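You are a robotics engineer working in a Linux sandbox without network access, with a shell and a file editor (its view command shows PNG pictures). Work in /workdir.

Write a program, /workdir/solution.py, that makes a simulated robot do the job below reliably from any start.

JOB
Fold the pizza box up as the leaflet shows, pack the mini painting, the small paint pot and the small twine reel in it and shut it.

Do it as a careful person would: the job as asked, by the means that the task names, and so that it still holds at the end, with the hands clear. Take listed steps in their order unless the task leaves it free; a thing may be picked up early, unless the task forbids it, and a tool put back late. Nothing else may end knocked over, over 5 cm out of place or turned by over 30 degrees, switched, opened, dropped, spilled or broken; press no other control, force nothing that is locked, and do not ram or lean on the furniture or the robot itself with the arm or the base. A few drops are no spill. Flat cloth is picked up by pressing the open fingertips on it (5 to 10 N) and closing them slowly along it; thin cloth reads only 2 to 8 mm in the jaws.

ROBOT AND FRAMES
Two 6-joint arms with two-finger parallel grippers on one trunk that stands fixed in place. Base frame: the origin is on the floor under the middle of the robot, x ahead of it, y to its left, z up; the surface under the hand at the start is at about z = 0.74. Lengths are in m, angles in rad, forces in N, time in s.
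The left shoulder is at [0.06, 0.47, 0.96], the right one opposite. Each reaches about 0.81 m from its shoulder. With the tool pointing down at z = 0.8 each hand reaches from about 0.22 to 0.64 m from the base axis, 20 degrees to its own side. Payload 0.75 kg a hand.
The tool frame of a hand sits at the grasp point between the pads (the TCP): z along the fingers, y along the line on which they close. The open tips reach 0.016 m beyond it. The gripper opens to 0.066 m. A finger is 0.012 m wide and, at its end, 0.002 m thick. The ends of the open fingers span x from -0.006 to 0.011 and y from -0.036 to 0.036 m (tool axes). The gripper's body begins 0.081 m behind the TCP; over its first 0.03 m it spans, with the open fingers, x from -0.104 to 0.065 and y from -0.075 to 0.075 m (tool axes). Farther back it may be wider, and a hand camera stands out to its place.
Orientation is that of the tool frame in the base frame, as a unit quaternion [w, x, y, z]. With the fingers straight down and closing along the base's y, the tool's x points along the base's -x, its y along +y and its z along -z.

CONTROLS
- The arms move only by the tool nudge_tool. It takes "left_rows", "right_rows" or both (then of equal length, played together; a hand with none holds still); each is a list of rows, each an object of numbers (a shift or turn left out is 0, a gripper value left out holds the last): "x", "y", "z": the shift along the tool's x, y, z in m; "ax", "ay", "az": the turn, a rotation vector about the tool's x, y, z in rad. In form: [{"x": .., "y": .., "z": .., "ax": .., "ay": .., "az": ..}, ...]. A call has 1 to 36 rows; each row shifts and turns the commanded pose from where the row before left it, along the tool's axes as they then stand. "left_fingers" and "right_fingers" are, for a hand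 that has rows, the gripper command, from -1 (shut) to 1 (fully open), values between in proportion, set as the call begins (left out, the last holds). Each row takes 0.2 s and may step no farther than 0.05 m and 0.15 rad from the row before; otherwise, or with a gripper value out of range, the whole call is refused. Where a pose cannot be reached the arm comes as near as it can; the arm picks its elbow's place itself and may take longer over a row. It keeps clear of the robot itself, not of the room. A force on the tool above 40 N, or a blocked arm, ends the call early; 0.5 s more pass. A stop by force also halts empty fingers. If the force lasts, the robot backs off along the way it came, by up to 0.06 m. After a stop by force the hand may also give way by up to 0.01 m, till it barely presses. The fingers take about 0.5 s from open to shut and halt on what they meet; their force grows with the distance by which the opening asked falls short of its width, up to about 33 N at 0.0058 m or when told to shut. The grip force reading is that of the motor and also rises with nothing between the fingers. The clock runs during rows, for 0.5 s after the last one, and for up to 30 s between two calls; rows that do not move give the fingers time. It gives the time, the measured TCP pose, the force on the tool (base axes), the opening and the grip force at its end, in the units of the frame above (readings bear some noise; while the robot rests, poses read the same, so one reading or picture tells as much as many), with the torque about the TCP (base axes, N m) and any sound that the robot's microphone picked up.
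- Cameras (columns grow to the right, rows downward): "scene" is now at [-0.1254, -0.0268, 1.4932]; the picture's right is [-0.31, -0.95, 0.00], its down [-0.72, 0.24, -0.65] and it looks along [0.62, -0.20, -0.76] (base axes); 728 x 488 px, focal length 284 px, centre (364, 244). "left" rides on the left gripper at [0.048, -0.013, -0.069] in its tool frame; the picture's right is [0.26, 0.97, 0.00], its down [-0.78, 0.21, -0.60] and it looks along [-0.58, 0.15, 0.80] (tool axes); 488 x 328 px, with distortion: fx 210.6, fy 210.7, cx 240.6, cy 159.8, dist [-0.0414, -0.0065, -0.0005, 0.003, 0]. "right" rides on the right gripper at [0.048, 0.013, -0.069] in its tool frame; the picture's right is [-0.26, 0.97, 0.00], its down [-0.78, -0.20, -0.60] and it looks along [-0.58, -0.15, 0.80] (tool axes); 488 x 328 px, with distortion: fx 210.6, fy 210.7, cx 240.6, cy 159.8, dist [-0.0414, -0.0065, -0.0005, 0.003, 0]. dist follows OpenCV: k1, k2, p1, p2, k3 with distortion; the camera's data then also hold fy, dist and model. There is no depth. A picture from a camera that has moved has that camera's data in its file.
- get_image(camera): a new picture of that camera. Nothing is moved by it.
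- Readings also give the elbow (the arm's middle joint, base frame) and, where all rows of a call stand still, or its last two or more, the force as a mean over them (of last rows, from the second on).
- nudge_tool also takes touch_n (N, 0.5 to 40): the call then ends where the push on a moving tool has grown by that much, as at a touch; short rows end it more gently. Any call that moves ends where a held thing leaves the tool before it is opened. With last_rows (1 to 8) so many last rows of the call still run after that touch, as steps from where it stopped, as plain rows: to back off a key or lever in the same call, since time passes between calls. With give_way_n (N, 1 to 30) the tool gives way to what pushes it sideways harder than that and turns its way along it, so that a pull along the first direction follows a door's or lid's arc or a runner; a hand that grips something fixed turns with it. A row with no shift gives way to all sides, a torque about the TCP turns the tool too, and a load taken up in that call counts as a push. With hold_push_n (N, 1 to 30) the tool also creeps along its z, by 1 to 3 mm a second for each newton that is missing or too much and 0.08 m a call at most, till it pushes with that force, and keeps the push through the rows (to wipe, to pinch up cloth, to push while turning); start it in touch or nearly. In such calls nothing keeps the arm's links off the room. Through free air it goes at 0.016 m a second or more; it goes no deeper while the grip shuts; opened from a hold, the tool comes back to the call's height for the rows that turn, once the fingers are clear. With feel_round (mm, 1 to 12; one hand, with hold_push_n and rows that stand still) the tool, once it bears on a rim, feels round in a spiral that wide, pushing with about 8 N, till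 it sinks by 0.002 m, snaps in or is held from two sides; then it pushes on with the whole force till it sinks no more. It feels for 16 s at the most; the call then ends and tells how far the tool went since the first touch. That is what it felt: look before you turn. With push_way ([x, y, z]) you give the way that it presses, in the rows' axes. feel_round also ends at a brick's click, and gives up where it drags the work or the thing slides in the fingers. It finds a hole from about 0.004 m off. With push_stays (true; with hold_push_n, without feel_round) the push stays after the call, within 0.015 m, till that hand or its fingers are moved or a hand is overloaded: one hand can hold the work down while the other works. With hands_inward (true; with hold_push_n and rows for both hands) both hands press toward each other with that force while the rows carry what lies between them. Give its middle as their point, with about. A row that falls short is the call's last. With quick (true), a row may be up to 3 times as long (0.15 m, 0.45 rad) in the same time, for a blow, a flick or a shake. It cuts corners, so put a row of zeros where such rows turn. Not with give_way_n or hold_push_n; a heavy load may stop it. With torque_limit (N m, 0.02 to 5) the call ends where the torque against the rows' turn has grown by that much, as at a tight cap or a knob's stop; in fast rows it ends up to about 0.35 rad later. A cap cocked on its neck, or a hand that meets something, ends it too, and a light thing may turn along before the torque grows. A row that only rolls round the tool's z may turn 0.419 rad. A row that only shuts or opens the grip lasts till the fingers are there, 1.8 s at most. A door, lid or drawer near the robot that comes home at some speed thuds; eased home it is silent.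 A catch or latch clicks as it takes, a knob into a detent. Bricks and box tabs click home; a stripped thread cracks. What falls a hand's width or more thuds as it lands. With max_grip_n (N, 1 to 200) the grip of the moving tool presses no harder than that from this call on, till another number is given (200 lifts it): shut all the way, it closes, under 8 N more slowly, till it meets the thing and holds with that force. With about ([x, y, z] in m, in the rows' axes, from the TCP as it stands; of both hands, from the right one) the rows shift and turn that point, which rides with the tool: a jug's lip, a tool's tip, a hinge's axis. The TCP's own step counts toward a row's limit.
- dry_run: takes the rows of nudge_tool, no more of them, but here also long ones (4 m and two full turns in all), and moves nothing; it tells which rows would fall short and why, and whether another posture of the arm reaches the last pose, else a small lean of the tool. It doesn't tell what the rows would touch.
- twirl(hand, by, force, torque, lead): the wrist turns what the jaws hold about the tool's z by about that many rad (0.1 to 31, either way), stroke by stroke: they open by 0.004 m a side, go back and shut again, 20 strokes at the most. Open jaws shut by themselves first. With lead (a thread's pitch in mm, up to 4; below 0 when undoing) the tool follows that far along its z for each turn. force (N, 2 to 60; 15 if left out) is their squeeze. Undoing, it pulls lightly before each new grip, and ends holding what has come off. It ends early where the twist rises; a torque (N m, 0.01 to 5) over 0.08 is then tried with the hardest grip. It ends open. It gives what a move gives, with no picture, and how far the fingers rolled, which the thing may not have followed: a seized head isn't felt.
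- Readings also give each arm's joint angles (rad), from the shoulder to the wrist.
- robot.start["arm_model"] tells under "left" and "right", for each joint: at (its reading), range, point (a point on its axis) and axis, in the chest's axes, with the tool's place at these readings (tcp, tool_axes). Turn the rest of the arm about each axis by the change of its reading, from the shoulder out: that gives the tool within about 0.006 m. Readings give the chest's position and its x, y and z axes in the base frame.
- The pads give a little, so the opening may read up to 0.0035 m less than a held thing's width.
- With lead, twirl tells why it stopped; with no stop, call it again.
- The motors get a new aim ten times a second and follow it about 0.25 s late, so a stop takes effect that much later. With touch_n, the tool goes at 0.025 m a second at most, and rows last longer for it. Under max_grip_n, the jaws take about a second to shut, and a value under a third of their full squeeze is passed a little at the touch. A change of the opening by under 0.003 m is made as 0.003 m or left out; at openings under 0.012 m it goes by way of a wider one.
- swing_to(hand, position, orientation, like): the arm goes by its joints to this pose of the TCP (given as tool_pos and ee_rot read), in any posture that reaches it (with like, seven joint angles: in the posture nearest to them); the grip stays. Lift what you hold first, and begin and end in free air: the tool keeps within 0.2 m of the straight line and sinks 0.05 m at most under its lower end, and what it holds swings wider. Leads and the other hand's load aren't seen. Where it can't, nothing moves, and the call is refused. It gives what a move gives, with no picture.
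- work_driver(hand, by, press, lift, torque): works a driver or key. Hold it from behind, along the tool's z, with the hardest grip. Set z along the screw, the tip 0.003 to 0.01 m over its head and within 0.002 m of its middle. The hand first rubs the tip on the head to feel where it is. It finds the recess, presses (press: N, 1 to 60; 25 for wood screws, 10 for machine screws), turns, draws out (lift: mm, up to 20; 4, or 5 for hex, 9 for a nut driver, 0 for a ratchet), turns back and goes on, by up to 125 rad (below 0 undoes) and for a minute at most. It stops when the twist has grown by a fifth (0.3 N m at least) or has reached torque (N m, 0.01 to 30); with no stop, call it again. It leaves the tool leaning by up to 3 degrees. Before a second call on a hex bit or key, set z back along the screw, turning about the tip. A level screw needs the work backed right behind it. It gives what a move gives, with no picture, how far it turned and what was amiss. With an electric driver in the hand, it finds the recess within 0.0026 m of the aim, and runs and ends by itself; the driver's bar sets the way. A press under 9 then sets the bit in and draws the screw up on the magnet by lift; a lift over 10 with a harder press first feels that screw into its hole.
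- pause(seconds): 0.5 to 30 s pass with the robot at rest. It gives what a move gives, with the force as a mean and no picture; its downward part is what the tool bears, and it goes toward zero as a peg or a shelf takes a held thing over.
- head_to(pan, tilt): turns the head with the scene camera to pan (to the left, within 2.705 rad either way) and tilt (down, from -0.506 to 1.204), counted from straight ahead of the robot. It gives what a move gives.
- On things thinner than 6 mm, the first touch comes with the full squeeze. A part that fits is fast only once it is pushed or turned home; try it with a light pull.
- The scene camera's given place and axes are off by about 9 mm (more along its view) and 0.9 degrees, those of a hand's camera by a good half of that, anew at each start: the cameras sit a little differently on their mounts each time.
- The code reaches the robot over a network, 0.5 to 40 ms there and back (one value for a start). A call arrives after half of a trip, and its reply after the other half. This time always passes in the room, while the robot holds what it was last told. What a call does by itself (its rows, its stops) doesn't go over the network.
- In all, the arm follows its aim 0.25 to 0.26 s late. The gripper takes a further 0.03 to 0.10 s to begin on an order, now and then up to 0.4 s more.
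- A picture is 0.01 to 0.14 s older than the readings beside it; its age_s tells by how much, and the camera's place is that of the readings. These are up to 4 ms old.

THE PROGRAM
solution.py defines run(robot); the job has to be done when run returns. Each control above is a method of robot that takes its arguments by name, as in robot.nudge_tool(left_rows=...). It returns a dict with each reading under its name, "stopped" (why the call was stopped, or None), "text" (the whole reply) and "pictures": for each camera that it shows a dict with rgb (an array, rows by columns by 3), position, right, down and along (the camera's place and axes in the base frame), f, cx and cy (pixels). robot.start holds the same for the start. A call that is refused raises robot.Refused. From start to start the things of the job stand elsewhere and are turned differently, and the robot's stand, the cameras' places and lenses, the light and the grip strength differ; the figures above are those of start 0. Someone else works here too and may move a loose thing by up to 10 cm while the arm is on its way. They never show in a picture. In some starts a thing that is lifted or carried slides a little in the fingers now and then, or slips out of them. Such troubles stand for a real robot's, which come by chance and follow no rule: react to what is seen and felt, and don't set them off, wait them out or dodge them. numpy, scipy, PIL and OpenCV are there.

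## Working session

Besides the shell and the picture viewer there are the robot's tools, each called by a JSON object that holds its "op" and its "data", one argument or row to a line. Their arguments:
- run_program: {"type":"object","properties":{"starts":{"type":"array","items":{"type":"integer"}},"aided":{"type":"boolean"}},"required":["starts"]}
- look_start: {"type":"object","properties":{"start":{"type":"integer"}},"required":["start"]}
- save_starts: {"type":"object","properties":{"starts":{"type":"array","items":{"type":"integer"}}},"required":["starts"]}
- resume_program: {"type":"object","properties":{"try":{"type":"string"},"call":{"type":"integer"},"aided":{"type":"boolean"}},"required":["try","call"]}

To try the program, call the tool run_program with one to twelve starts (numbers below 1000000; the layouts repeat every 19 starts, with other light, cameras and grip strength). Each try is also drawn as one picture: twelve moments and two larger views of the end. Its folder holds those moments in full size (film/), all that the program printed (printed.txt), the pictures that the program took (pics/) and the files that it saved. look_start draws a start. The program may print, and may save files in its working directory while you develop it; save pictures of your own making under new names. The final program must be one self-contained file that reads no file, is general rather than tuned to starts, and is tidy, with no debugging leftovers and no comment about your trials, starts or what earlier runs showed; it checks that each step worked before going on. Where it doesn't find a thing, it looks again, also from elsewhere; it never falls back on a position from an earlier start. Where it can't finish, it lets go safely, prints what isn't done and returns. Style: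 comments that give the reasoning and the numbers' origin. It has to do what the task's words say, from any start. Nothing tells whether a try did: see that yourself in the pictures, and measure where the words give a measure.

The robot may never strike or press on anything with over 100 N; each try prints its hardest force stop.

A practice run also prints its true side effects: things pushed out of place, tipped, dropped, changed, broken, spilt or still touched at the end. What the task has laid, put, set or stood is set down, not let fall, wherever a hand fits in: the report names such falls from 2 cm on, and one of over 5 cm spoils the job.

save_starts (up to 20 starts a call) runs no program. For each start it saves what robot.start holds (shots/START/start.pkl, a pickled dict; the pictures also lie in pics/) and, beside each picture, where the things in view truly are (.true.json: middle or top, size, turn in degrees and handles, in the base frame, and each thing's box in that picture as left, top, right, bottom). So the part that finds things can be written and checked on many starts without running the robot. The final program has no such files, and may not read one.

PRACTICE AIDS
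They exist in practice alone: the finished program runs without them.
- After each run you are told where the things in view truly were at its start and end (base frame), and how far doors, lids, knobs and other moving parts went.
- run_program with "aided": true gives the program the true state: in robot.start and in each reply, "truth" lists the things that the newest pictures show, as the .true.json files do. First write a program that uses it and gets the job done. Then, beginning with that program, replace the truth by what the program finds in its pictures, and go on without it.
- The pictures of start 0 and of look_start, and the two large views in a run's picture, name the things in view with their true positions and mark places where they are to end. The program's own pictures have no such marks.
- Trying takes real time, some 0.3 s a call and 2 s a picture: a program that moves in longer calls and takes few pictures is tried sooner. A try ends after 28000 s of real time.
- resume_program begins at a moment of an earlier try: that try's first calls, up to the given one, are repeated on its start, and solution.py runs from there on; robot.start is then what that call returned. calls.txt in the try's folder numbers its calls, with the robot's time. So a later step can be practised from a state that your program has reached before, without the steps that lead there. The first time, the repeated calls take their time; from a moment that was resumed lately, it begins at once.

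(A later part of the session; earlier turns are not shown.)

```bash
cd /workdir; cat src/e_job.py
```

```text
# ---------------------------------------------------------------- working on the box

PARK = {"left": np.array([0.28, 0.50, 1.03]), "right": np.array([0.28, -0.55, 1.03])}  # out of the scene's view
HOVER = 80              # mm from the table to the fingertips, between two moves; the walls are 51 high
EASE_AS_LENGTH = 0.06   # m of room that count as much as 1 rad of a joint's ease
ROOMY, AMPLE = 0.008, 0.022     # room with which the box is left where it is, and beyond which more is no gain
U, V = np.eye(3)[:2]


class Pose:
    """A hand's pose in the box's frame: the tool's `point` lies `at` (mm) and pushes with `force` (N)."""

    def __init__(self, at, R, point=TIP, force=(0, 0, 0), width=OPEN):
        self.at, self.R, self.point = np.array(at, float), R, point
        self.force, self.width = np.array(force, float), width

    def but(self, at=None, force=(0, 0, 0)):
        return Pose(self.at if at is None else at, self.R, self.point, force, self.width)

    def at_height(self, z):
        return self.but(np.r_[self.at[:2], z])

    def hover(self):
        return self.at_height(max(self.at[2], HOVER))

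    def tool(self, place):
        """The tool's (p, R) with the box at a place, or at each of many."""
        turn = rot_z(place[..., 2])
        origin = np.stack([place[..., 0], place[..., 1], np.full(place.shape[:-1], TABLE)], -1)
        return origin + turn @ (self.at * MM - self.R @ self.point), turn @ self.R


def blended(poses, step):
    """The Poses after the first, with more of them in between, so that they lie `step` m apart at most."""
    path = []
    for a, b in zip(poses, poses[1:]):
        steps = between((a.at * MM, a.R), (b.at * MM, b.R), step)
        for k, (_, R) in enumerate(steps, 1):
            at, point, force = (x + (y - x) * k / len(steps) for x, y in ((a.at, b.at), (a.point, b.point), (a.force, b.force)))
            path.append(Pose(at, R, point, force, b.width))
    return path


def leaning(toward_u, toward_v, closing):
    """A tool that points down while its body leans by so many degrees toward u and v."""
    return tool_axes(-np.r_[np.tan(np.radians([toward_u, toward_v])), 1], np.array(closing, float))


class Bench(Hands):
    """Knows where the box is, moves it where there is room, and brings the hands to it."""

    def __init__(self, robot):
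        super().__init__(robot)
        self.left, self.right = self.arms["left"], self.arms["right"]
        self.box = self.room = self.scene_error = None
        self.looked = None      # the arm that looked last, and its posture then
        self.pinned = None      # the arm that holds the box down, and the posture in which it does
        self.doubts = []        # the states that the creases worked on may be in, till they have been seen
        self.carrying = False

    # ---- finding out

    def from_above(self):
        shot = self.shot("scene")
        return shot, shot.given.moved(self.scene_error)

    def find_things(self):
        """Finds the flat blank and what stands round it; turns the head until all of it is seen."""
        for aside in (None, 0.0, -0.35, 0.35):
            if aside is not None:
                self.note(self.robot.head_to(pan=aside, tilt=0.9))
            above = self.shot("scene")
            self.box, fit = find_box(above, above.given, [Box([0.4, -0.1, 0])], np.arange(-60, 61, 2), 0.35)
            self.room = Room(above, above.given, self.box)
            if fit > 0.45 and self.room.tray is not None and self.room.leaflet is not None:
                return above
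        raise Stuck("the blank, the tray and the leaflet were not all found")

    def survey_postures(self, arm, count):
        """Postures, as unlike as can be, from which the arm's camera sees much of the blank."""
        outline = self.box.points(EDGES[0][::4], EDGES[2][::4])
        found = []
        for turn, lean, way, x, y, z in itertools.product(
                np.radians(range(-120, 121, 60)), (0.15, 0.55), np.radians(range(0, 360, 60)),
                (0.31, 0.38), self.box.place[1] + np.array([-0.12, 0.04, 0.2]), (0.84, 0.9)):
            p = np.array([x, y, z])
            R = rot(lean * np.array([np.cos(way), np.sin(way), 0])) @ rot_z(turn) @ DOWN
            q = arm.inverse(p, R)
            # As long as the arm's errors are unknown, it needs 4 cm of room.
            if arm.ease(q) < 0.1 or abs(q[3]) > 1.0 or self.room.room_at(arm.hull(q, OPEN)).min() < 0.04:
                continue
            camera = arm.given_camera.carried(p, R)
            at = camera.project(outline)
            lowest = np.where(np.abs(at[:, 0] - 240) < 80, 310, 130)    # the fingers fill the lower corners
            seen = (at > 10).all(1) & (at[:, 0] < 478) & (at[:, 1] < lowest)
            found.append((np.sum(seen / np.linalg.norm(outline - camera.t, axis=1)), q))
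        found.sort(key=lambda entry: -entry[0])
        good = [q for _, q in found[:max(count * 4, len(found) // 4)]]
        chosen = good[:1]
        while len(chosen) < min(count, len(good)):
            chosen.append(max(good, key=lambda q: min(np.linalg.norm((q - c) * [2, 1, 1, 2, 2, 0.5])
                                                      for c in chosen)))
        return sorted(chosen, key=lambda q: q[5])

    def survey(self):
        """Finds the blank, and measures on it the errors of the cameras and of the joint readings."""
        for arm in self.arms.values():
            self.swing(arm, PARK[arm.name], DOWN)
        for _ in range(3):
            above = self.find_things()
            camera, _ = fit_camera_to_box(above, above.given, self.box, (6, 3, 2))
            views = self.views_of_blank(self.right) + self.views_of_blank(self.left)
            again = self.shot("scene")
            good, bad = Matches(again, camera, self.box, 2).tally(camera, self.box)
            if bad > 0.5 * good:
                continue        # someone has moved the blank meanwhile
            if min(sum(shot.name == name for shot, _ in views) for name in HANDS) < 3:
                continue
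            self.scene_error, self.box, misfit = calibrate(self.arms, above, camera, self.box, views)
            room = Room(*self.from_above(), self.box)
            if misfit < 0.6 and room.tray is not None and room.leaflet is not None:
                self.room = room
                for arm in self.arms.values():
                    arm.correct(arm.usual_offsets)
                return
        raise Stuck("the cameras could not be measured on the blank")

    def views_of_blank(self, arm):
        shots, views = [], []
        for q in self.survey_postures(arm, 7):
            self.travel(arm, q, OPEN)
            shots.append(self.shot(arm.name))
        self.park(arm)
        arm.mount = fit_mount(arm, shots)
        for shot in shots:
            fits = [fit_camera_to_box(shot, arm.camera(shot.joints).moved(np.r_[0, 0, 0, 0, 0, turn]), self.box,
                                      (30, 16, 8, 4, 2)) for turn in (0, -0.07, 0.07)]
            camera, agreeing = max(fits, key=lambda fit: fit[1])
            if agreeing > 60:
                views.append((shot, camera))
        return views

    def look(self, arm=None, guesses=()):
        """Measures the box anew, and with an arm's camera that arm's errors in its present posture."""
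        self.doubts = list(guesses) or self.doubts
        for _ in range(3):
            above, camera = self.from_above()
            box, play, share = track(self.box, above, camera, self.doubts, arm, arm and self.shot(arm.name))
            if share > 0.6:
                self.box, self.doubts = box, []
                if arm:
                    arm.correct(arm.usual_offsets + play)
                self.looked = (arm, arm.goal) if arm else None
                return
            for each in self.arms.values():     # look again with nothing in the way
                self.park(each)
            arm = None
        raise Stuck("the box is not as it should look")

    # ---- moving the hands

    def play(self, arm, postures, width=None, **options):
        """Card that springs out from between the jaws ends a call, and the other hand's push: both are taken up again."""
        self.looked = None
        for _ in range(4):
            try:
                return super().play(arm, postures, width, **options)
            except Slipped as slip:
                if self.carrying:
                    raise
                postures = slip.args[0]
                if self.pinned and self.pinned[0] is not arm:
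                    super().play(*self.pinned)
        raise Stopped("the card keeps springing out of the jaws")

    def other(self, arm):
        return self.left if arm is self.right else self.right

    def clearance(self, arm, postures):
        """The least room that the hand has in each of the postures."""
        hull = arm.hull(np.array(postures), OPEN)
        room = np.minimum(self.room.room_at(hull), hull[..., 2] - TABLE)
        other, card = self.other(arm), self.box.cloud()
        for points, radius, below in ((other.hull(other.goal, OPEN), 0.035, False),
                                      (card[card[:, 2] > TABLE + 0.01], 0.02, True)):
            apart = hull[:, :, None] - points
            if below:       # the hand is not to pass under any card either
                gap = np.maximum(np.linalg.norm(apart[..., :2], axis=-1) - radius, apart[..., 2])
            else:
                gap = np.linalg.norm(apart, axis=-1) - radius
            room = np.minimum(room, gap.min(-1, initial=1.0))
        return room.min(-1)

    def travel(self, arm, q, width=None):
        """By the joints to a posture in free air, on a way lifted as far as is needed."""
        if arm.lost:
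            with contextlib.suppress(self.robot.Refused):       # close to something: then at the next stop
                self.swing(arm, *arm.forward(arm.joints))
        needed = min(0.015, *self.clearance(arm, [arm.goal, q])) - 0.002
        ways = []
        for lift in (0.0, 0.03, 0.06, 0.1, 0.15):
            stops = [arm.goal, q]
            for end in stops[:2] if lift else ():
                p, R = arm.forward(end)
                raised = arm.inverse(p + lift * (UP + 0.3 * unit(PARK[arm.name] - p)), R)
                stops.insert(-1, raised if arm.ease(raised) > -0.1 and abs(raised - end).max() < 1.5 else end)
            path = []
            for a, b in zip(stops, stops[1:]):
                n = int(max(1, np.ceil(np.abs((b - a) / [1, 1, 1, 1.6, 1.6, 2]).max() / 0.06)))
                path += [a + (b - a) * i / n for i in range(1, n + 1)]
            ways.append((self.clearance(arm, path).min(), path))
            if ways[-1][0] >= needed:
                break
        self.play(arm, max(ways, key=lambda way: way[0])[1] + [q], width)

    def park(self, arm):
        q = arm.inverse(PARK[arm.name], DOWN)
        if np.abs(q - arm.goal).max() > 0.1:
            self.travel(arm, q)

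    def follow(self, arm, poses, width=None, step=0.012, **options):
        """Straight moves through Poses."""
        self.move(arm, [pose.tool(self.box.place) for pose in poses], width, step, **options)

    def push(self, arm, poses, width=None, most=32, **options):
        """A row for each of the Poses, with its force. Returns the postures."""
        postures, q = [], arm.goal
        for pose in poses:
            p, R = pose.tool(self.box.place)
            postures.append(arm.pressing(p + R @ pose.point, R, pose.point, self.box.R @ pose.force, q, most))
            q = postures[-1][0]
        self.play(arm, postures, width, **options)
        return postures

    def insist(self, arm, poses):
        """Pushes through the Poses, and leans on harder by what the soft joints then fall short of the last."""
        q, strain = self.push(arm, poses + poses[-1:])[-1]
        for _ in range(3):
            short = (poses[-1].at - self.where(arm, poses[-1].point)) @ unit(poses[-1].force)
            if short < 1.5 or arm.force > 27:
                break
            strain = strain + 0.8 * (q - arm.joints - arm.offsets)
            self.play(arm, [(q, strain)] * 2)
        return q, strain

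    def where(self, arm, point=TIP):
        """Where a point of the tool truly is, in the box's frame (mm)."""
        p, R = arm.pose()
        return (p + R @ point - self.box.origin) @ self.box.R / MM

    def hold_down(self, arm, pose, force):
        """Pins the card to the table with the shut fingertips."""
        self.follow(arm, [pose.at_height(9)], 0.0, max_grip_n=200)
        self.push(arm, [pose.but(force=-UP * f) for f in (2, 5, 9)])
        pose = self.landed(arm, pose, pose.at[2] + 1.5)
        self.pinned = arm, self.push(arm, [pose.but(force=-UP * f) for f in (0.7 * force, force)], most=29)

    def landed(self, arm, pose, highest):
        """The pose moved to where its point has come down, which from now on counts as where it was sent.

        Against a fingertip that sticks the arm is stiff, some 8 N a mm: pushes have to start from there."""
        at = self.where(arm, pose.point)
        pose = pose.but(np.r_[at[:2], min(at[2], highest)])
        arm.goal = arm.reach(*pose.tool(self.box.place))
        return pose

    def withdraw(self, arm, width=None, way=UP):
        """Backs the hand out, upward unless told otherwise, whatever it may brush against."""
        if self.pinned and self.pinned[0] is arm:
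            self.pinned = None
        for _ in range(3):
            p, R = arm.forward(arm.goal)
            rise = max(0.01, TABLE + (HOVER + 15) * MM - p[2]) / way[2]
            with contextlib.suppress(Stopped):
                return self.move(arm, [(p + way * 0.003, R), (p + way * rise, R)], width, max_grip_n=200)
            width = OPEN        # it may have caught hold of something

    # ---- placing the box

    def room_for(self, work, places):
        """The least room (m) that the work [(arm, Poses)] has with the box at each of the places."""
        least = np.full(len(places), 1.0)
        for arm, poses in work:
            q = None
            for pose in poses:
                before, q = q, arm.inverse(*pose.tool(places))
                if before is not None:      # the tool cannot roll through its stop
                    q[:, 5] = before[:, 5] + wrap(q[:, 5] - before[:, 5])
                hull, commanded = arm.hull(q, pose.width), arm.hull(q - arm.offsets, pose.width)
                room = np.minimum(self.room.room_at(hull), self.room.from_plate(commanded))
                room = np.where(hull[..., 2] < TABLE + 0.004, np.minimum(room, self.room.on_table(hull)), room)
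                least = np.minimum(least, np.minimum(room.min(-1), arm.ease(q) * EASE_AS_LENGTH))
        return least

    def room_for_box(self, places, drift=np.zeros(3)):
        points = (self.box.points(EDGES[0][::9], EDGES[2][::9]) - self.box.origin) @ self.box.R + drift
        points = points @ np.swapaxes(rot_z(places[:, 2]), -1, -2) + np.c_[places[:, :2], [TABLE] * len(places)][:, None]
        return np.minimum(self.room.room_at(points).min(-1), self.room.on_table(places) - 0.08)

    def handles(self):
        """An arm, and poses in which it can move the box: clamping a side wall, else pressing on the bottom."""
        # The right arm would have to reach over a lid that stands upright.
        arm, v = (self.left, 25) if self.box["back"] + self.box["lid"] > 70 else (self.right, 0)
        clamps = [Pose((s * 91.6, v, 28), leaning(0, -arm.sign * lean, closing), width=0.045)
                  for s, name in ((1, "far side"), (-1, "near side")) if self.box[name] > 65
                  for lean in (10, 25) for closing in (U, -U)]
        return arm, clamps or [Pose((u, 0, 3), leaning(0, lean, closing), force=-15 * UP, width=0.0)
                               for u in (-40, 0, 50) for lean in (0, -20) for closing in (V, U)]

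    def better_place(self, works, drift, least):
        """An arm, its handle and a place to bring the box to, where a work has more than `least` room."""
        here, (arm, handles) = self.box.place, self.handles()
        turns = here[2:] if handles[0].force.any() else np.radians(np.arange(-28, 29, 4))  # pressing only slides it
        places = np.array(list(itertools.product(np.arange(0.28, 0.53, 0.008), np.arange(-0.28, 0.03, 0.012), turns)))
        room = np.minimum(self.room_for_box(places, drift) + ROOMY, AMPLE)
        places, room = places[room > least], room[room > least]
        room = np.minimum(room, np.max([self.room_for(work, places) for work in works], axis=0))
        way = np.linalg.norm((places - here) * [1, 1, 0.2], axis=1)
        for k in np.argsort(0.04 * way - room)[:200]:
            path = np.linspace(here, places[k], 9)
            passing = self.room_for_box(path)
            if room[k] > least and passing.min() > min(passing[0], 0.003) - 0.002:
                grips = [self.room_for([(arm, [handle, handle.hover()])], path).min() for handle in handles]
                if max(grips) > 0:
                    return arm, handles[np.argmax(np.minimum(grips, 0.015))], places[k]
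        return None

    def shift(self, arm, handle, place):
        pressing = handle.force.any()
        self.park(self.other(arm))
        self.approach(arm, handle, handle.width)
        places = np.linspace(self.box.place, place, 12)[1:]
        try:
            if pressing:
                # The fingers grip the card better (0.55) than the card grips the table (0.35).
                self.hold_down(arm, handle, -handle.force[2])
                force = handle.force - 0.35 * handle.force[2] * unit(np.r_[place[:2] - self.box.place[:2], 0])
                postures = [arm.pressing(p + R @ TIP, R, TIP, force, arm.goal) for p, R in map(handle.tool, places)]
                self.play(arm, postures + postures[-1:])
            else:
                name = "far side" if handle.at[0] > 0 else "near side"
                astride = handle.but(handle.at + np.sign(handle.at[0]) * U * 35 * cosd(self.box[name]))
                self.follow(arm, [astride.hover(), astride], handle.width)
                self.follow(arm, [handle, handle], 0.0, max_grip_n=20)
                self.move(arm, list(map(handle.tool, places)), step=0.02)
                self.grip(arm, 0.04, max_grip_n=200)
            self.box = Box(place, self.box.angles)
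        except Stopped:
            self.box = Box((self.box.place + place) / 2, self.box.angles)
        self.withdraw(arm, None if pressing else 0.04)
        self.look()

    def approach(self, arm, pose, width):
        """Brings the hand over a pose and looks from there, unless it has just done that."""
        q = arm.reach(*pose.hover().tool(self.box.place))
        if not (self.looked and self.looked[0] is arm and np.abs(q - self.looked[1]).max() < 0.2):
            self.travel(arm, q, width)
            self.look(arm)
        self.travel(arm, arm.reach(*pose.hover().tool(self.box.place)), width)

    def rooms(self, works, drift):
        here = self.box.place[None]
        return np.minimum([self.room_for(work, here)[0] for work in works], self.room_for_box(here, drift)[0] + ROOMY)

    def make_room(self, works, drift=np.zeros(3)):
        """Moves the box if none of the works [(arm, Poses)] has room enough. Tells whether it did.

        drift is how the work may push the box along."""
        room = self.rooms(works, drift).max()
        move = room < ROOMY and self.better_place(works, drift, room + 0.004)
        if not move or (np.abs(move[2] - self.box.place) < (0.007, 0.007, 0.04)).all():     # it is set down no better
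            return False
        self.shift(*move)
        return True

    def prepare(self, works, drift=np.zeros(3)):
        """Makes room for one of the works and brings its hands over their first poses. Returns its number."""
        for attempt in range(7):
            if attempt < 4 and self.make_room(works, drift):
                continue
            room = self.rooms(works, drift)
            if room.max() < -0.012:
                raise Stuck("there is no room to work in")
            chosen = int(np.argmax(np.minimum(room, AMPLE)))
            first = {}
            for arm, poses in works[chosen]:
                first.setdefault(arm, poses[0])
            for arm in self.arms.values():
                if arm not in first:
                    self.park(arm)
            for arm, pose in first.items():
                self.approach(arm, pose, pose.width)
            if self.rooms(works, drift)[chosen] > min(room[chosen], ROOMY) - 0.004:     # else it has been moved meanwhile
                return chosen
        raise Stuck("the box does not stay where it is put")
```

```bash
cd /workdir; cat src/g_pack.py; cat src/b_arm.py
```

```text
# ---------------------------------------------------------------- packing

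class Thing:
    """Something to pack. Seen from above it is a rectangle of `half` its length and width, or a disc of `radius`.

    looks(rgb) gives where its colour shows, and a measure that is higher on it than round it by 1 or
    more; with `sides` that goes for its side faces too. spot is its place in the box (mm)."""

    def __init__(self, name, height, spot, looks, sides=True, half=(0.0, 0.0), radius=0.0):
        self.name, self.height, self.spot, self.looks, self.sides = name, height, spot, looks, sides
        self.half, self.radius = np.array(half), radius
        self.across = 2 * (half[1] + radius)
        if radius:
            self.normals = circle(1.0)
            self.outline = self.normals * radius
        else:
            self.normals = np.repeat([[1, 0], [0, 1], [-1, 0], [0, -1]], 8, axis=0)
            along = np.tile(np.linspace(-0.8, 0.8, 8), 4)[:, None]
            self.outline = (self.normals + along * self.normals[:, ::-1]) * half
        self.place = None       # x, y and turn
        self.fallen = False

    def find(self, shot, camera, near, reach):
        """Slides its outline over a top view within `reach` m of `near`. Tells whether it was found."""
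        cell, top = 0.002 if shot.name == "scene" else 0.001, TABLE + CARD + self.height
        n, pad = int(reach / cell), int(0.1 / cell)
        steps = np.arange(-n - pad, n + pad + 1) * cell
        coloured, view = self.looks(level_view(shot.rgb, camera, near[0] + steps, near[1] + steps, top))
        foot = camera.on_level(camera.project(np.r_[near[:2], TABLE + CARD]), top)[0, :2] - near[:2]
        foot = np.clip(foot, -0.035, 0.035) * self.sides
        turns = np.radians([0] if self.radius else range(0, 180, 4))
        scores = np.zeros((len(turns), 2 * n + 1, 2 * n + 1), np.float32)
        for score, turn in zip(scores, rot_z(turns)[:, :2, :2]):
            for point, normal in zip(self.outline @ turn.T, self.normals @ turn.T):
                at = (point + foot * (normal @ foot > 0)) / cell + pad
                inner, outer = (view[i:, j:][:2 * n + 1, :2 * n + 1]
                                for i, j in np.round([at - 2 * normal, at + 2 * normal]).astype(int))
                score += np.nan_to_num(np.clip(inner - outer, -1, 1)) / len(self.outline)
        scores *= cv2.blur(coloured.astype(np.float32), (int(0.036 / cell),) * 2)[pad:-pad, pad:-pad] > 0.2
        if scores.max() < 0.45:
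            return False
        # The best fit is a plateau some cells wide: take its middle.
        best = np.argwhere(scores > scores.max() - 0.08)
        best = best[np.abs(best - np.unravel_index(scores.argmax(), scores.shape))[:, 1:].max(1) < 6]
        self.place = np.r_[near[:2] + (best[:, 1:].mean(0) - n) * cell, np.angle(np.exp(2j * turns[best[:, 0]]).sum()) / 2]
        return True

    def room_at(self, points):
        aside = np.linalg.norm(np.maximum(np.abs(local(points, self.place)) - self.half, 0), axis=-1) - self.radius
        return np.maximum(aside, points[..., 2] - TABLE - CARD - self.height)

    def lies_in(self, box):
        """Whether it is in the box with room for the wings at its sides and the flap at its front."""
        u, v = local(self.outline @ rot_z(self.place[2])[:2, :2].T + self.place[:2], box.place).T / MM
        return np.abs(u).max() < 76 and -86 < v.min() and v.max() < 72


def dark_blue(rgb):
    """Half of the painting is blue; the rest is as grey as the tray, but less than half as light."""
    tint = tint_of(rgb)
    return tint < -0.16, np.clip(8 * (0.45 - rgb[..., 0]), 0, 1.3) * (tint < 0.03) + np.clip(-5 * tint, -0.7, 1.3)


def white(rgb):
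    """The pot's top is whiter than whatever it stands on, if only by a tenth on the table."""
    return (rgb[..., 2] > 0.8) & (tint_of(rgb) < CARD_TINT), 14 * np.maximum(rgb[..., 2], 0.55)


def orange(rgb):
    redder = tint_of(rgb[..., [0, 2, 1]])       # than green: the reel 0.35, card 0.06
    return redder > 0.2, np.clip(8 * redder, 0, 2.4)


def things_to_pack():
    """The spots leave room for the fingers between the things, and for wings and flap round them."""
    return [Thing("mini painting", 0.017, (-30, -38), dark_blue, half=(0.035, 0.025)),
            Thing("small paint pot", 0.021, (39, -27), white, sides=False, radius=0.0225),
            Thing("small twine reel", 0.020, (10, 43), orange, radius=0.022)]


GRIP = TIP - [0, 0, 0.006]      # the point between the pads that is brought to a thing's middle
GRIP_HEIGHT = 14                # mm over the table: the fingertips then clear the tray's floor by 4 mm
LEANS = np.radians(np.arange(0, 41, 8))


def holding(turn, lean):
    """A tool whose fingers point down and `lean` toward `turn`, closing on a level line."""
    return rot_z(turn) @ rot_y(-lean) @ DOWN


class Job(Folder):
    """Adds the packing, by the left hand, to the folding."""

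    def __init__(self, robot):
        super().__init__(robot)
        self.things = things_to_pack()

    def locate(self, thing):
        """Finds a thing with the scene camera, and failing that with the hand's from round where it was."""
        near = self.room.tray if thing.place is None else thing.place
        for reach in (0.15, 0.4):
            if thing.find(*self.from_above(), near, reach):
                return
            for arm in self.arms.values():
                self.park(arm)
        arm = self.left
        for middle, step in itertools.product((near, self.box.place), np.r_[[[0, 0]], circle(0.07)[::8]]):
            at = np.r_[middle[:2] + step, TABLE + 0.15]
            R = holding(np.arctan2(*(at - arm.shoulder)[1::-1]), 0.5)
            q = arm.inverse(at, R)
            if arm.ease(q) > 0 and self.clearance(arm, [q])[0] > 0.02:
                self.travel(arm, q, OPEN)
                if self.find_from_hand(thing, at, 0.12):
                    return
        raise Stuck("the %s is not found" % thing.name)

    def find_from_hand(self, thing, near, reach):
        shot = self.shot("left")
        return thing.find(shot, self.left.camera(shot.joints + self.left.offsets), near, reach)

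    def room_to_hold(self, thing, place, turns):
        """The room that the hand has when it holds a thing at a place, for each of the turns and LEANS."""
        arm, R = self.left, holding(turns[:, None], LEANS)
        p = np.r_[place[:2], TABLE + GRIP_HEIGHT * MM] - R @ GRIP
        q = arm.inverse(p, R)
        hull = arm.hull(q, OPEN)
        uv, z = local(hull, self.box.place), hull[..., 2] - TABLE
        inside = np.abs(local(place, self.box.place)).max() < 0.09
        walls = np.maximum(0.088 - np.abs(uv).max(-1) if inside else np.abs(uv).max(-1) - 0.098, z - 0.052)
        lid = 0.8 * (uv[..., 1] + 0.1 + 0.7 * z)        # it rises behind the box at some 50 degrees
        rooms = [walls, lid, self.room.room_at(hull, tray=False)]
        rooms += [other.room_at(hull) for other in self.things if other is not thing]
        ease = np.minimum(arm.ease(q), arm.ease(arm.inverse(p + UP * (HOVER - GRIP_HEIGHT) * MM, R)))
        return np.minimum(np.min(rooms, axis=(0, -1)), ease * EASE_AS_LENGTH)

    def plan_holds(self, thing):
        """The hand's orientation for taking a thing and its Pose for setting it down.

        Where it can, the hand leans the same for both, so that the thing comes down level."""
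        ways = np.radians(np.arange(0, 360, 15 if thing.radius else 180))
        spot = self.box.origin + self.box.R @ np.r_[thing.spot, 0] * MM
        take = self.room_to_hold(thing, thing.place, thing.place[2] + ways)
        put = self.room_to_hold(thing, spot, self.box.place[2] + np.pi / 2 + ways)
        a, b = take.max(0)[:, None], put.max(0)[None]
        merit = np.minimum(np.minimum(a, b), 0.015) + 0.02 * (a + b) - 0.03 * np.abs(LEANS[:, None] - LEANS)
        i, j = np.unravel_index(merit.argmax(), merit.shape)
        return (holding(thing.place[2] + ways[take[:, i].argmax()], LEANS[i]),
                Pose((*thing.spot, GRIP_HEIGHT - 1), holding(np.pi / 2 + ways[put[:, j].argmax()], LEANS[j]), GRIP))

    def holds(self, thing):
        return abs(self.left.width - thing.across) < 0.007

    def take(self, thing, R):
        """Looks from just over the thing, since it may have been moved, and lifts it if it is still there."""
        arm = self.left

        def over(z, back=0.0):
            """Drawn `back` along the fingers, the hand has the thing in its camera's view."""
            return np.r_[thing.place[:2], TABLE + z * MM] - R @ (GRIP + [0, 0, back / -R[2, 2]]), R

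        turn = thing.place[2]
        self.travel(arm, arm.reach(*over(HOVER)), OPEN)
        for z, back in ((GRIP_HEIGHT + 15, 0.05), (GRIP_HEIGHT + 10, 0.025)):
            self.move(arm, [over(z, back)] * 2)
            if not self.find_from_hand(thing, thing.place, 0.025) or abs(wrap(2 * (thing.place[2] - turn))) > 0.5:
                return
        self.move(arm, [over(GRIP_HEIGHT, 0.025)] + [over(GRIP_HEIGHT)] * 2, step=0.007)
        self.grip(arm, 0.0, max_grip_n=16)
        self.grip(arm, 0.0)
        if self.holds(thing):
            self.carrying, thing.fallen = True, True    # till it has been set down
            self.move(arm, [over(HOVER)])

    def set_down(self, thing, pose):
        arm = self.left
        self.approach(arm, pose, None)
        self.follow(arm, [pose.at_height(pose.at[2] + 8)], step=0.008)
        # It may have slid in the fingers: go on a little, with a light push.
        self.push(arm, [pose.but(force=-UP * 1.5)] + [pose.but(pose.at - 3 * UP, -UP * 3)] * 2)
        thing.fallen = not self.holds(thing)
        thing.place = np.r_[(self.box.origin + self.box.R @ pose.at * MM)[:2], 0]

    def let_go(self, thing):
        """Opens a little and lifts the hand; a thing that is still in the air is lowered first."""
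        arm = self.left
        self.carrying = False
        if thing.fallen and self.holds(thing):
            p, R = arm.pose()
            with contextlib.suppress(Stopped):
                self.move(arm, [(np.r_[p[:2], TABLE + GRIP_HEIGHT * MM + (R @ -GRIP)[2]], R)], step=0.005, touch_n=15)
        if thing.fallen:
            thing.place = np.r_[arm.pose()[0][:2], 0]
        width = min(OPEN, max(arm.width, thing.across) + 0.014)
        with contextlib.suppress(Stopped):
            self.grip(arm, width, max_grip_n=200)
        self.withdraw(arm, width)

    def pack(self):
        """Puts the things in, in the order named, till one look shows all of them in the box."""
        spots = [Pose((*thing.spot, GRIP_HEIGHT), holding(np.radians(-75), LEANS[2 + (thing.spot[1] < 0)]), GRIP)
                 for thing in self.things]
        for _ in range(16):
            for arm in self.arms.values():
                self.park(arm)
            self.look()
            for thing in self.things:
                self.locate(thing)
            left_over = [thing for thing in self.things if thing.fallen or not thing.lies_in(self.box)]
            if not left_over:
                return
            if self.make_room([[(self.left, spots)]]):
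                continue
            thing = left_over[0]
            R, pose = self.plan_holds(thing)
            try:
                with contextlib.suppress(Stopped):
                    self.take(thing, R)
                for _ in range(3):      # a stop on the way does no harm as long as it is still in the jaws
                    if self.carrying and thing.fallen and self.holds(thing):
                        with contextlib.suppress(Stopped):
                            self.set_down(thing, pose)
            finally:
                self.let_go(thing)
        raise Stuck("the %s is not in the box" % left_over[0].name)

    def steps(self):
        """The leaflet's steps, with the packing before its last."""
        return [("finding the blank", self.survey),
                ("the far side wall", lambda: self.fold_up("far side", 80)),
                ("the near side wall", lambda: self.fold_up("near side", 79)),
                ("the near back ear", lambda: self.fold_ear("near", "back")),
                ("the far back ear", lambda: self.fold_ear("far", "back")),
                ("the far front ear", lambda: self.fold_ear("far", "front")),
                ("the near front ear", lambda: self.fold_ear("near", "front")),
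                ("the front wall", self.raise_front),
                ("the inner wall", self.roll_front),
                # The wings have to stand upright to go in. The flap has to stay well short of that, to hold the lid.
                ("the far wing", lambda: self.fold_up("far wing", 85)),
                ("the near wing", lambda: self.fold_up("near wing", 85)),
                ("the flap", lambda: self.fold_up("flap", 44, 125)),
                ("the back wall", self.raise_back),
                ("the packing", self.pack),
                ("shutting the lid", self.shut_lid)]

    def stand_clear(self):
        self.pinned = None
        for arm in self.arms.values():
            with contextlib.suppress(Stuck, Stopped, self.robot.Refused):
                if arm.pose()[0][2] < TABLE + HOVER * MM:
                    self.withdraw(arm, max(arm.width, 0.04))
                if self.room:
                    self.park(arm)

    def work(self, steps):
        """Does the steps in their order, each with three tries. Returns the names of those not done."""
        for k, (name, step) in enumerate(steps):
            for attempt in range(3):
                try:
                    if attempt and self.scene_error is not None:
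                        self.look()
                    step()
                    break
                except (Stuck, Stopped, self.robot.Refused) as trouble:
                    print("Trouble with %s: %s" % (name, trouble))
                    self.stand_clear()
            else:
                return [name for name, _ in steps[k:]]
        self.stand_clear()
        return []


def run(robot):
    job = Job(robot)
    undone = job.work(job.steps())
    print("Not done: " + ", ".join(undone) if undone else "The box is folded, packed and shut.")


# ---------------------------------------------------------------- the arms

# Link lengths and joint ranges, read off robot.start["arm_model"] with all joints turned to 0.
UPPER_ARM = np.array([0.0595, 0.0, 0.3])
FOREARM = 0.3
WRIST_TO_TCP = 0.1997
JOINT_LOW = np.array([-3.054, -1.815, 0.035, -3.054, -1.832, -3.054])
JOINT_HIGH = np.array([3.054, 1.221, 3.106, 3.054, 2.199, 3.054])
STIFFNESS = np.array([50.0, 290.0, 240.0, 78.0, 45.0, 15.0])   # N m/rad, from pressing on the table
OPEN = 0.066                    # widest opening (given)
TIP = np.array([0.0027, 0.0, 0.017])    # middle of the fingertips in the tool frame

# The three straight edges of a finger's outline in its hand's picture (tool frame, y counted
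# from the finger's pad), triangulated from pictures at several openings: the outer edge, the tip
# and the inner edge.
FINGER_EDGES = np.array([[[14.88, 17.51, -20.0], [7.54, 2.41, 15.86]],
                         [[7.54, 0.10, 15.86], [-2.18, 0.10, 15.89]],
                         [[-2.18, 0.10, 15.89], [-14.98, 3.60, -20.0]]]) * MM


def finger_outline(width):
    """Points on both fingers' outlines, their edges' directions and the fingers' sides."""
    points, directions, sides = [], [], []
    for side in (1, -1):
        mirror = np.array([1, side, 1])
        for (a, b), n in zip(FINGER_EDGES, (10, 6, 10)):
            for s in np.linspace(0.15, 0.85, n):
                points.append((a + (b - a) * s) * mirror + [0, side * width / 2, 0])
                directions.append(unit(b - a) * mirror)
                sides.append(side)
    return np.array(points), np.array(directions), np.array(sides)


class Arm:
    """Kinematics of one arm, with the errors of its readings once they have been measured.

    Joints are counted waist, shoulder, elbow, forearm roll, wrist pitch, tool roll, all
    right-handed (the left arm's readings count its rolls the other way round)."""

    def __init__(self, name, start):
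        self.name = name
        self.sign = 1 if name == "right" else -1
        self.shoulder = np.array([0.06, -0.47 * self.sign, 0.96])
        self.offsets = np.zeros(6)      # true joint angles less their readings, where it works now
        self.usual_offsets = np.zeros(6)    # the same on average
        self.mount = np.zeros(6)        # the camera's true place on the hand less the given one
        self.read(start)
        p, R = self.forward(self.joints)
        seen = Camera.of(start["pictures"][name])
        self.given_camera = Camera(R.T @ seen.R, R.T @ (seen.t - p), seen.lens)
        self.aim = self.joints.copy()   # the joint angles last commanded
        self.goal = self.joints.copy()  # the true joint angles last asked for
        self.heading = np.zeros(6)      # the way each joint last turned
        self.lost = False               # after a stop the command is known only roughly

    def read(self, reply):
        j = reply[self.name + "_joint angles"]
        s = self.sign
        self.joints = np.array([s * j[0], j[1], j[3], s * j[4], j[5], s * j[6]])
        # The position is read five times finer than the joints' rounding gives it: use that.
        missing = np.array(reply[self.name + "_tool_pos"]) - self.forward(self.joints)[0]
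        self.joints[:3] += np.linalg.lstsq(self.jacobian(self.joints)[:, :3], missing, rcond=0.05)[0]
        self.width = reply[self.name + "_width"]
        self.squeeze = reply[self.name + "_grip_force"]
        self.force = np.linalg.norm(reply[self.name + "_contact_force"])

    def links(self, q):
        """The turns of upper arm, forearm and hand, and the elbow and wrist; q may be an array of postures."""
        upper = rot_z(q[..., 0]) @ rot_y(q[..., 1])
        fore = upper @ rot_y(q[..., 2]) @ rot_z(q[..., 3])
        elbow = self.shoulder + upper @ UPPER_ARM
        return upper, fore, fore @ rot_y(q[..., 4]) @ rot_z(q[..., 5]), elbow, elbow + fore[..., 2] * FOREARM

    def forward(self, q):
        _, _, hand, _, wrist = self.links(q)
        return wrist + hand[..., 2] * WRIST_TO_TCP, hand

    def frames(self, q):
        """The tool's pose, and the joints' axes with a point on each."""
        upper, fore, hand, elbow, wrist = self.links(q)
        axes = np.array([UP, upper[:, 1], upper[:, 1], fore[:, 2], fore[:, 1], hand[:, 2]])
        pivots = np.array([self.shoulder, self.shoulder, elbow, wrist, wrist, wrist])
        return wrist + hand[:, 2] * WRIST_TO_TCP, hand, axes, pivots

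    def hull(self, q, width):
        """Points on the hand's outside in one or more postures."""
        p, R = self.forward(q)
        return p[..., None, :] + hand_hull(width) @ np.swapaxes(R, -1, -2)

    def jacobian(self, q, point=np.zeros(3)):
        p, R, axes, pivots = self.frames(q)
        return np.cross(axes, p + R @ point - pivots).T

    def inverse(self, p, R):
        """True joint angles (elbow up, wrist bent down) for a tool pose, or for arrays of them.

        Out of reach the elbow comes out bent backward, the more the farther: see ease."""
        w = p - R[..., 2] * WRIST_TO_TCP - self.shoulder
        a, b = np.linalg.norm(UPPER_ARM), FOREARM
        cosine = ((w * w).sum(-1) - a * a - b * b) / (2 * a * b)
        bend = np.arccos(np.clip(cosine, -1, 1)) - np.maximum(cosine - 1, 0)
        crank = np.arctan2(UPPER_ARM[0], UPPER_ARM[2])
        waist = np.arctan2(w[..., 1], w[..., 0])
        shoulder = (np.arctan2(np.hypot(w[..., 0], w[..., 1]), w[..., 2])
                    - np.arctan2(b * np.sin(bend), a + b * np.cos(bend)) - crank)
        elbow = bend + crank
        M = np.swapaxes(rot_z(waist) @ rot_y(shoulder + elbow), -1, -2) @ R
        return np.stack([waist, shoulder, elbow, np.arctan2(M[..., 1, 2], M[..., 0, 2]),
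                         np.arccos(np.clip(M[..., 2, 2], -1, 1)),
                         np.arctan2(M[..., 2, 1], -M[..., 2, 0])], -1)

    def ease(self, q):
        """How far (rad) postures are from the joints' stops, a straight elbow and a straight wrist."""
        q = q - self.offsets
        return np.minimum(np.minimum(q - JOINT_LOW, JOINT_HIGH - q).min(-1),
                          np.minimum(q[..., 2] - 0.45, q[..., 4] - 0.2))

    def reach(self, p, R):
        """The posture for a pose that the arm is really to take."""
        q = self.inverse(p, R)
        if self.ease(q) < -0.2:
            raise Stopped("the %s arm does not reach" % self.name)
        return q

    def pose(self):
        """Where the tool truly is."""
        return self.forward(self.joints + self.offsets)

    def camera(self, q):
        return self.given_camera.moved(self.mount).carried(*self.forward(q))

    def correct(self, offsets):
        self.goal = self.goal + offsets - self.offsets
        self.offsets = offsets

    def lag(self, q, heading):
        """By how much the command has to lead the joints, as measured over a few hundred moves.

        Friction holds each joint back by a fixed angle; shoulder and elbow also sag and rub
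        more the more weight they carry."""
        p, _, _, pivots = self.frames(q)
        out = np.hypot(*(np.array([pivots[2], pivots[3], p]) - self.shoulder)[:, :2].T)
        load = out @ [6.9, 7.8, 3.4]    # N m at the shoulder, from the links' weights
        sag = np.array([0, -0.0028 * load, -0.0053, 0, -0.001, 0])
        rub = np.array([0.0024, 0.0055 + 0.0012 * load, 0.0072, 0.0033, 0.0037, 0.003])
        return sag + rub * heading

    def pressing(self, p, R, point, force, before, most=32):
        """The posture that puts the tool's `point` at p, and the strain that pushes with force.

        The force reading includes the joints' friction, up to 25 N of it, and a call ends at
        40 N. So a hand that bears on something gets only half of its lead for friction, on the
        way from the posture `before`, and the push is cut to what keeps the reading at `most` N."""
        q = self.reach(p - R @ point, R)
        J = self.jacobian(q, point)
        lead = (self.lag(q, self.new_heading(q - before)) - self.lag(q, 0)) / 2
        read = np.linalg.solve(np.vstack([J, self.frames(q)[2].T]).T, STIFFNESS * lead)[:3]
        shares = np.linspace(1, 0.3, 36)
        fits = np.linalg.norm(shares[:, None] * force + read, axis=1) <= most
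        force = force * (shares[fits.argmax()] if fits.any() else shares[-1])
        return q, J.T @ force / STIFFNESS - lead

    def new_heading(self, turn):
        return np.where(np.abs(turn) > 0.0008, np.sign(turn), self.heading)


def finger(side, width):
    """The inner edge of one fingertip, in the tool frame."""
    return TIP + [0, side * width / 2, 0]


def hand_hull(width):
    """Points on the hand's outside (tool frame), from its given size and from side pictures."""
    points = []
    for z, x0, x1, thick in ((16, -2, 8, 2.4), (-2, -9, 11, 10), (-20, -15, 15, 17.5), (-45, -20, 34, 24),
                             (-75, -20, 34, 24)):
        points += [(x, s * (width / MM / 2 + t), z) for x in (x0, x1) for s in (1, -1) for t in (0, thick)]
    points += itertools.product((-22, 22), (-75, -35, 35, 75), (-81, -111))     # rail
    points += itertools.product((-104, -65), (-25, 25), (-81, -135))            # housing at its back
    points += itertools.product((40, 65), (-25, 25), (-58, -85))                # camera
    points += itertools.product((-32, 32), (-32, 32), (-150, -190, -230))       # wrist
    return np.array(points) * MM


def between(start, end, step=0.02, turn=0.1):
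    """Poses along a straight move, at most `step` m and `turn` rad apart, without the first."""
    (p0, R0), (p1, R1) = start, end
    way = rotvec(R1 @ R0.T)
    n = int(max(1, np.ceil(np.linalg.norm(p1 - p0) / step), np.ceil(np.linalg.norm(way) / turn)))
    return [(p0 + (p1 - p0) * i / n, rot(way * i / n) @ R0) for i in range(1, n + 1)]


class Hands:
    """Moves the true tools, by turning wished poses into rows for nudge_tool."""

    def __init__(self, robot):
        self.robot = robot
        self.arms = {name: Arm(name, robot.start) for name in HANDS}
        self.heard = ""

    def note(self, reply):
        for arm in self.arms.values():
            arm.read(reply)
        self.heard += reply["text"]
        return reply

    def shot(self, name):
        picture = self.robot.get_image(camera=name)["pictures"][name]
        arm = self.arms.get(name)
        return Shot(name, picture, arm.joints.copy(), arm.width) if arm else Shot(name, picture)

    def swing(self, arm, p, R):
        """The one move to an absolute pose: afterwards the commanded pose is known exactly."""
        x, y, z, w = Rotation.from_matrix(R).as_quat()
        q = arm.inverse(p, R)
        like = [arm.sign * q[0], q[1], 0.0, q[2], arm.sign * q[3], q[4], arm.sign * q[5]]
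        self.note(self.robot.swing_to(hand=arm.name, position=p.tolist(), orientation=[w, x, y, z],
                                      like=[float(a) for a in like]))
        arm.aim, arm.goal, arm.lost = q, arm.joints + arm.offsets, False

    def rows(self, arm, postures):
        """Rows that take the true joints through the postures, each a q or a (q, strain); and whose each row is."""
        p0, R0 = arm.forward(arm.aim)
        rows, owners = [], []
        for k, q in enumerate(postures):
            q, strain = q if isinstance(q, tuple) else (q, np.zeros(6))
            arm.heading = arm.new_heading(q - arm.goal)
            arm.goal = q
            arm.aim = q + strain - arm.offsets + arm.lag(q, arm.heading)
            for p, R in between((p0, R0), arm.forward(arm.aim), 0.048, 0.145):
                values = np.r_[R0.T @ (p - p0), rotvec(R0.T @ R)]
                rows.append(dict(zip(("x", "y", "z", "ax", "ay", "az"), values.tolist())))
                owners.append(k)
                p0, R0 = p, R
        return rows, owners

    def play(self, arm, postures, width=None, **options):
        """Takes an arm through true postures; width is an opening set at the start."""
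        rows, owners = self.rows(arm, postures)
        if width is not None:
            options[arm.name + "_fingers"] = float(np.clip(2 * width / OPEN - 1, -1, 1))
        for first in range(0, len(rows), 36):
            reply = self.note(self.robot.nudge_tool(**{arm.name + "_rows": rows[first:first + 36]}, **options))
            # What a row falls short by is dropped from the command, and a stop resets both hands'.
            arm.lost |= "out of reach" in reply["text"]
            if reply["stopped"]:
                for each in self.arms.values():
                    each.aim, each.goal = each.joints + each.lag(each.joints, 0), each.joints + each.offsets
                    each.heading, each.lost = np.zeros(6), True
                if "left the tool" not in reply["stopped"]:
                    raise Stopped(reply["stopped"])
                row = re.search(r"in row (\d+)", reply["stopped"])
                raise Slipped(postures[owners[min(first + int(row[1]), len(rows)) - 1 if row else -1]:])

    def move(self, arm, poses, width=None, step=0.012, turn=0.1, **options):
        """Straight moves through poses (p, R), `step` m and `turn` rad a row."""
        path = [arm.forward(arm.goal)]
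        for pose in poses:
            path += between(path[-1], pose, step, turn)
        self.play(arm, [arm.reach(*pose) for pose in path[1:]], width, **options)

    def grip(self, arm, width, **options):
        """Sets the opening and gives the fingers the second that they may need."""
        self.play(arm, [arm.goal] * 3, width, **options)
```

```bash
cd /workdir; cat lg.sh; cat runs/101_start11/log.txt | awk '/CHECKPOINT e4/,/CHECKPOINT roll/' | cut -c1-200
```

```text
#!/bin/bash
# brief log
grep -v "^\[[0-9]*\] look [rl-]  |" runs/$1/log.txt | grep -v "prepared fold_up" | sed -e 's/stopped in row/row/; s/the force on the tool passed its limit at/F/; s/(the readings.*@/@/; s/; the commanded pose.*@/@/; s/ play [0-9]*//; s/ [0-9.]*s$//; s/err \[[^]]*\]//; s/  */ /g' | cut -c1-${2:-150}
CHECKPOINT e4 call 361 t=530 real 327 cpu 37
[361] shift clamp [91.6  0.  28. ] from [ 462. -180.   -4.] to [ 336. -220.   -4.]
[365] look r  | at [ 462. -180.   -4.] err [-0.5 -0.1  0.5] play 2 share 0.97 0.3s
[372] look -  | at [ 337. -220.   -4.] err [-0.1 -0.7  0.5] play 0 share 0.96 0.3s
[375] look r  | at [ 337. -220.   -4.] err [-0.  -0.7  0.5] play 1 share 0.94 0.4s
[379] look l  | at [ 337. -220.   -4.] err [-0.2 -0.6  0.5] play 2 share 0.96 0.3s
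[380] prepared raise_front: 0 rooms [12.5] box 34.2 2.4s
[394] look l F=-2 T=2 I=1 | at [ 339. -222.   -4.] err [ 0.8 -1.   0.7] play 2 share 0.97 1.3s
[397] look r  | at [ 339. -222.   -4.] err [ 0.9 -1.1  0.6] play 0 share 0.95 0.4s
[401] look l  | at [ 339. -222.   -3.] err [ 0.8 -1.   0.7] play 2 share 0.96 0.4s
[402] prepared raise_front: 0 rooms [12.7] box 36.1 0.9s
[416] look l F=-1 T=1 I=-0 | at [ 341. -225.   -3.] err [ 0.5 -0.4  0.8] play 3 share 0.97 1.4s
[419] look r  | at [ 341. -225.   -3.] err [ 0.7 -0.5  0.8] play 1 share 0.94 0.4s
[423] look l  | at [ 341. -225.   -3.] err [ 0.6 -0.4  0.8] play 2 share 0.97 0.4s
[424] prepared raise_front: 0 rooms [10.4] box 38.0 0.9s
[438] look l F=-1 T=1 I=0 | at [ 343. -226.   -3.] err [ 0.8 -0.8 -0.1] play 2 share 0.98 1.4s
[441] look r  | at [ 343. -226.   -3.] err [ 0.9 -1.  -0.1] play 1 share 0.95 0.4s
[445] look l  | at [ 343. -226.   -3.] err [ 0.9 -0.8 -0.1] play 2 share 0.96 0.4s
[446] prepared raise_front: 0 rooms [8.3] box 40.3 0.8s
[460] look l nFE=94(+4) F=-1 T=1 I=1 | at [ 345. -228.   -3.] err [ 0.5 -0.7  0. ] play 2 share 0.98 1.3s
[460] shift clamp [91.6  0.  28. ] from [ 345. -228.   -3.] to [ 336. -220.   -4.]
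[464] look r  | at [ 345. -228.   -3.] err [ 0.5 -0.7 -0. ] play 1 share 0.97 0.3s
[471] look -  | at [ 337. -221.   -4.] err [ 0.2 -1.   0.4] play 0 share 0.97 0.3s
[474] look r  | at [ 337. -221.   -4.] err [ 0.2 -1.   0.4] play 1 share 0.95 0.4s
[478] look l  | at [ 336. -221.   -4.] err [ 0.1 -0.9  0.4] play 2 share 0.98 0.4s
[479] prepared raise_front: 0 rooms [12.7] box 33.4 2.3s
[493] look l F=-1 T=1 I=-0 | at [ 338. -222.   -4.] err [ 0.4 -1.   0.5] play 2 share 0.98 1.4s
[496] look r  | at [ 338. -222.   -4.] err [ 0.5 -1.1  0.5] play 1 share 0.96 0.4s
[500] look l  | at [ 338. -222.   -4.] err [ 0.3 -1.1  0.5] play 1 share 0.96 0.4s
[501] prepared raise_front: 0 rooms [12.8] box 34.7 0.9s
[515] look l F=37 T=6 I=6(+5) | at [ 339. -223.   -4.] err [ 0.9 -0.4  0.5] play 1 share 0.97 1.5s
CHECKPOINT rf call 515 t=762 real 464 cpu 55
[515] shift clamp [91.6  0.  28. ] from [ 339. -223.   -4.] to [ 312. -100.    8.]
[519] look r I=7(+6) | at [ 339. -223.   -4.] err [ 0.8 -0.5  0.5] play 1 share 0.96 0.4s
[526] look - I=5(+4) | at [ 312. -100.    8.] err [-0.1 -0.2  0.4] play 0 share 0.94 0.3s
[529] look r  | at [ 312. -100.    8.] err [-0.2 -0.1  0.4] play 2 share 0.89 0.4s
[533] look l  | at [ 312. -100.    8.] err [-0.3 -0.1  0.4] play 1 share 0.90 0.4s
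[534] prepared roll_front: 0 rooms [6.2] box 5.4 4.3s
   [553] heard: click, click @ work:2094 roll_front:1702 click_home:1720
CHECKPOINT roll call 557 t=825 real 506 cpu 60
```

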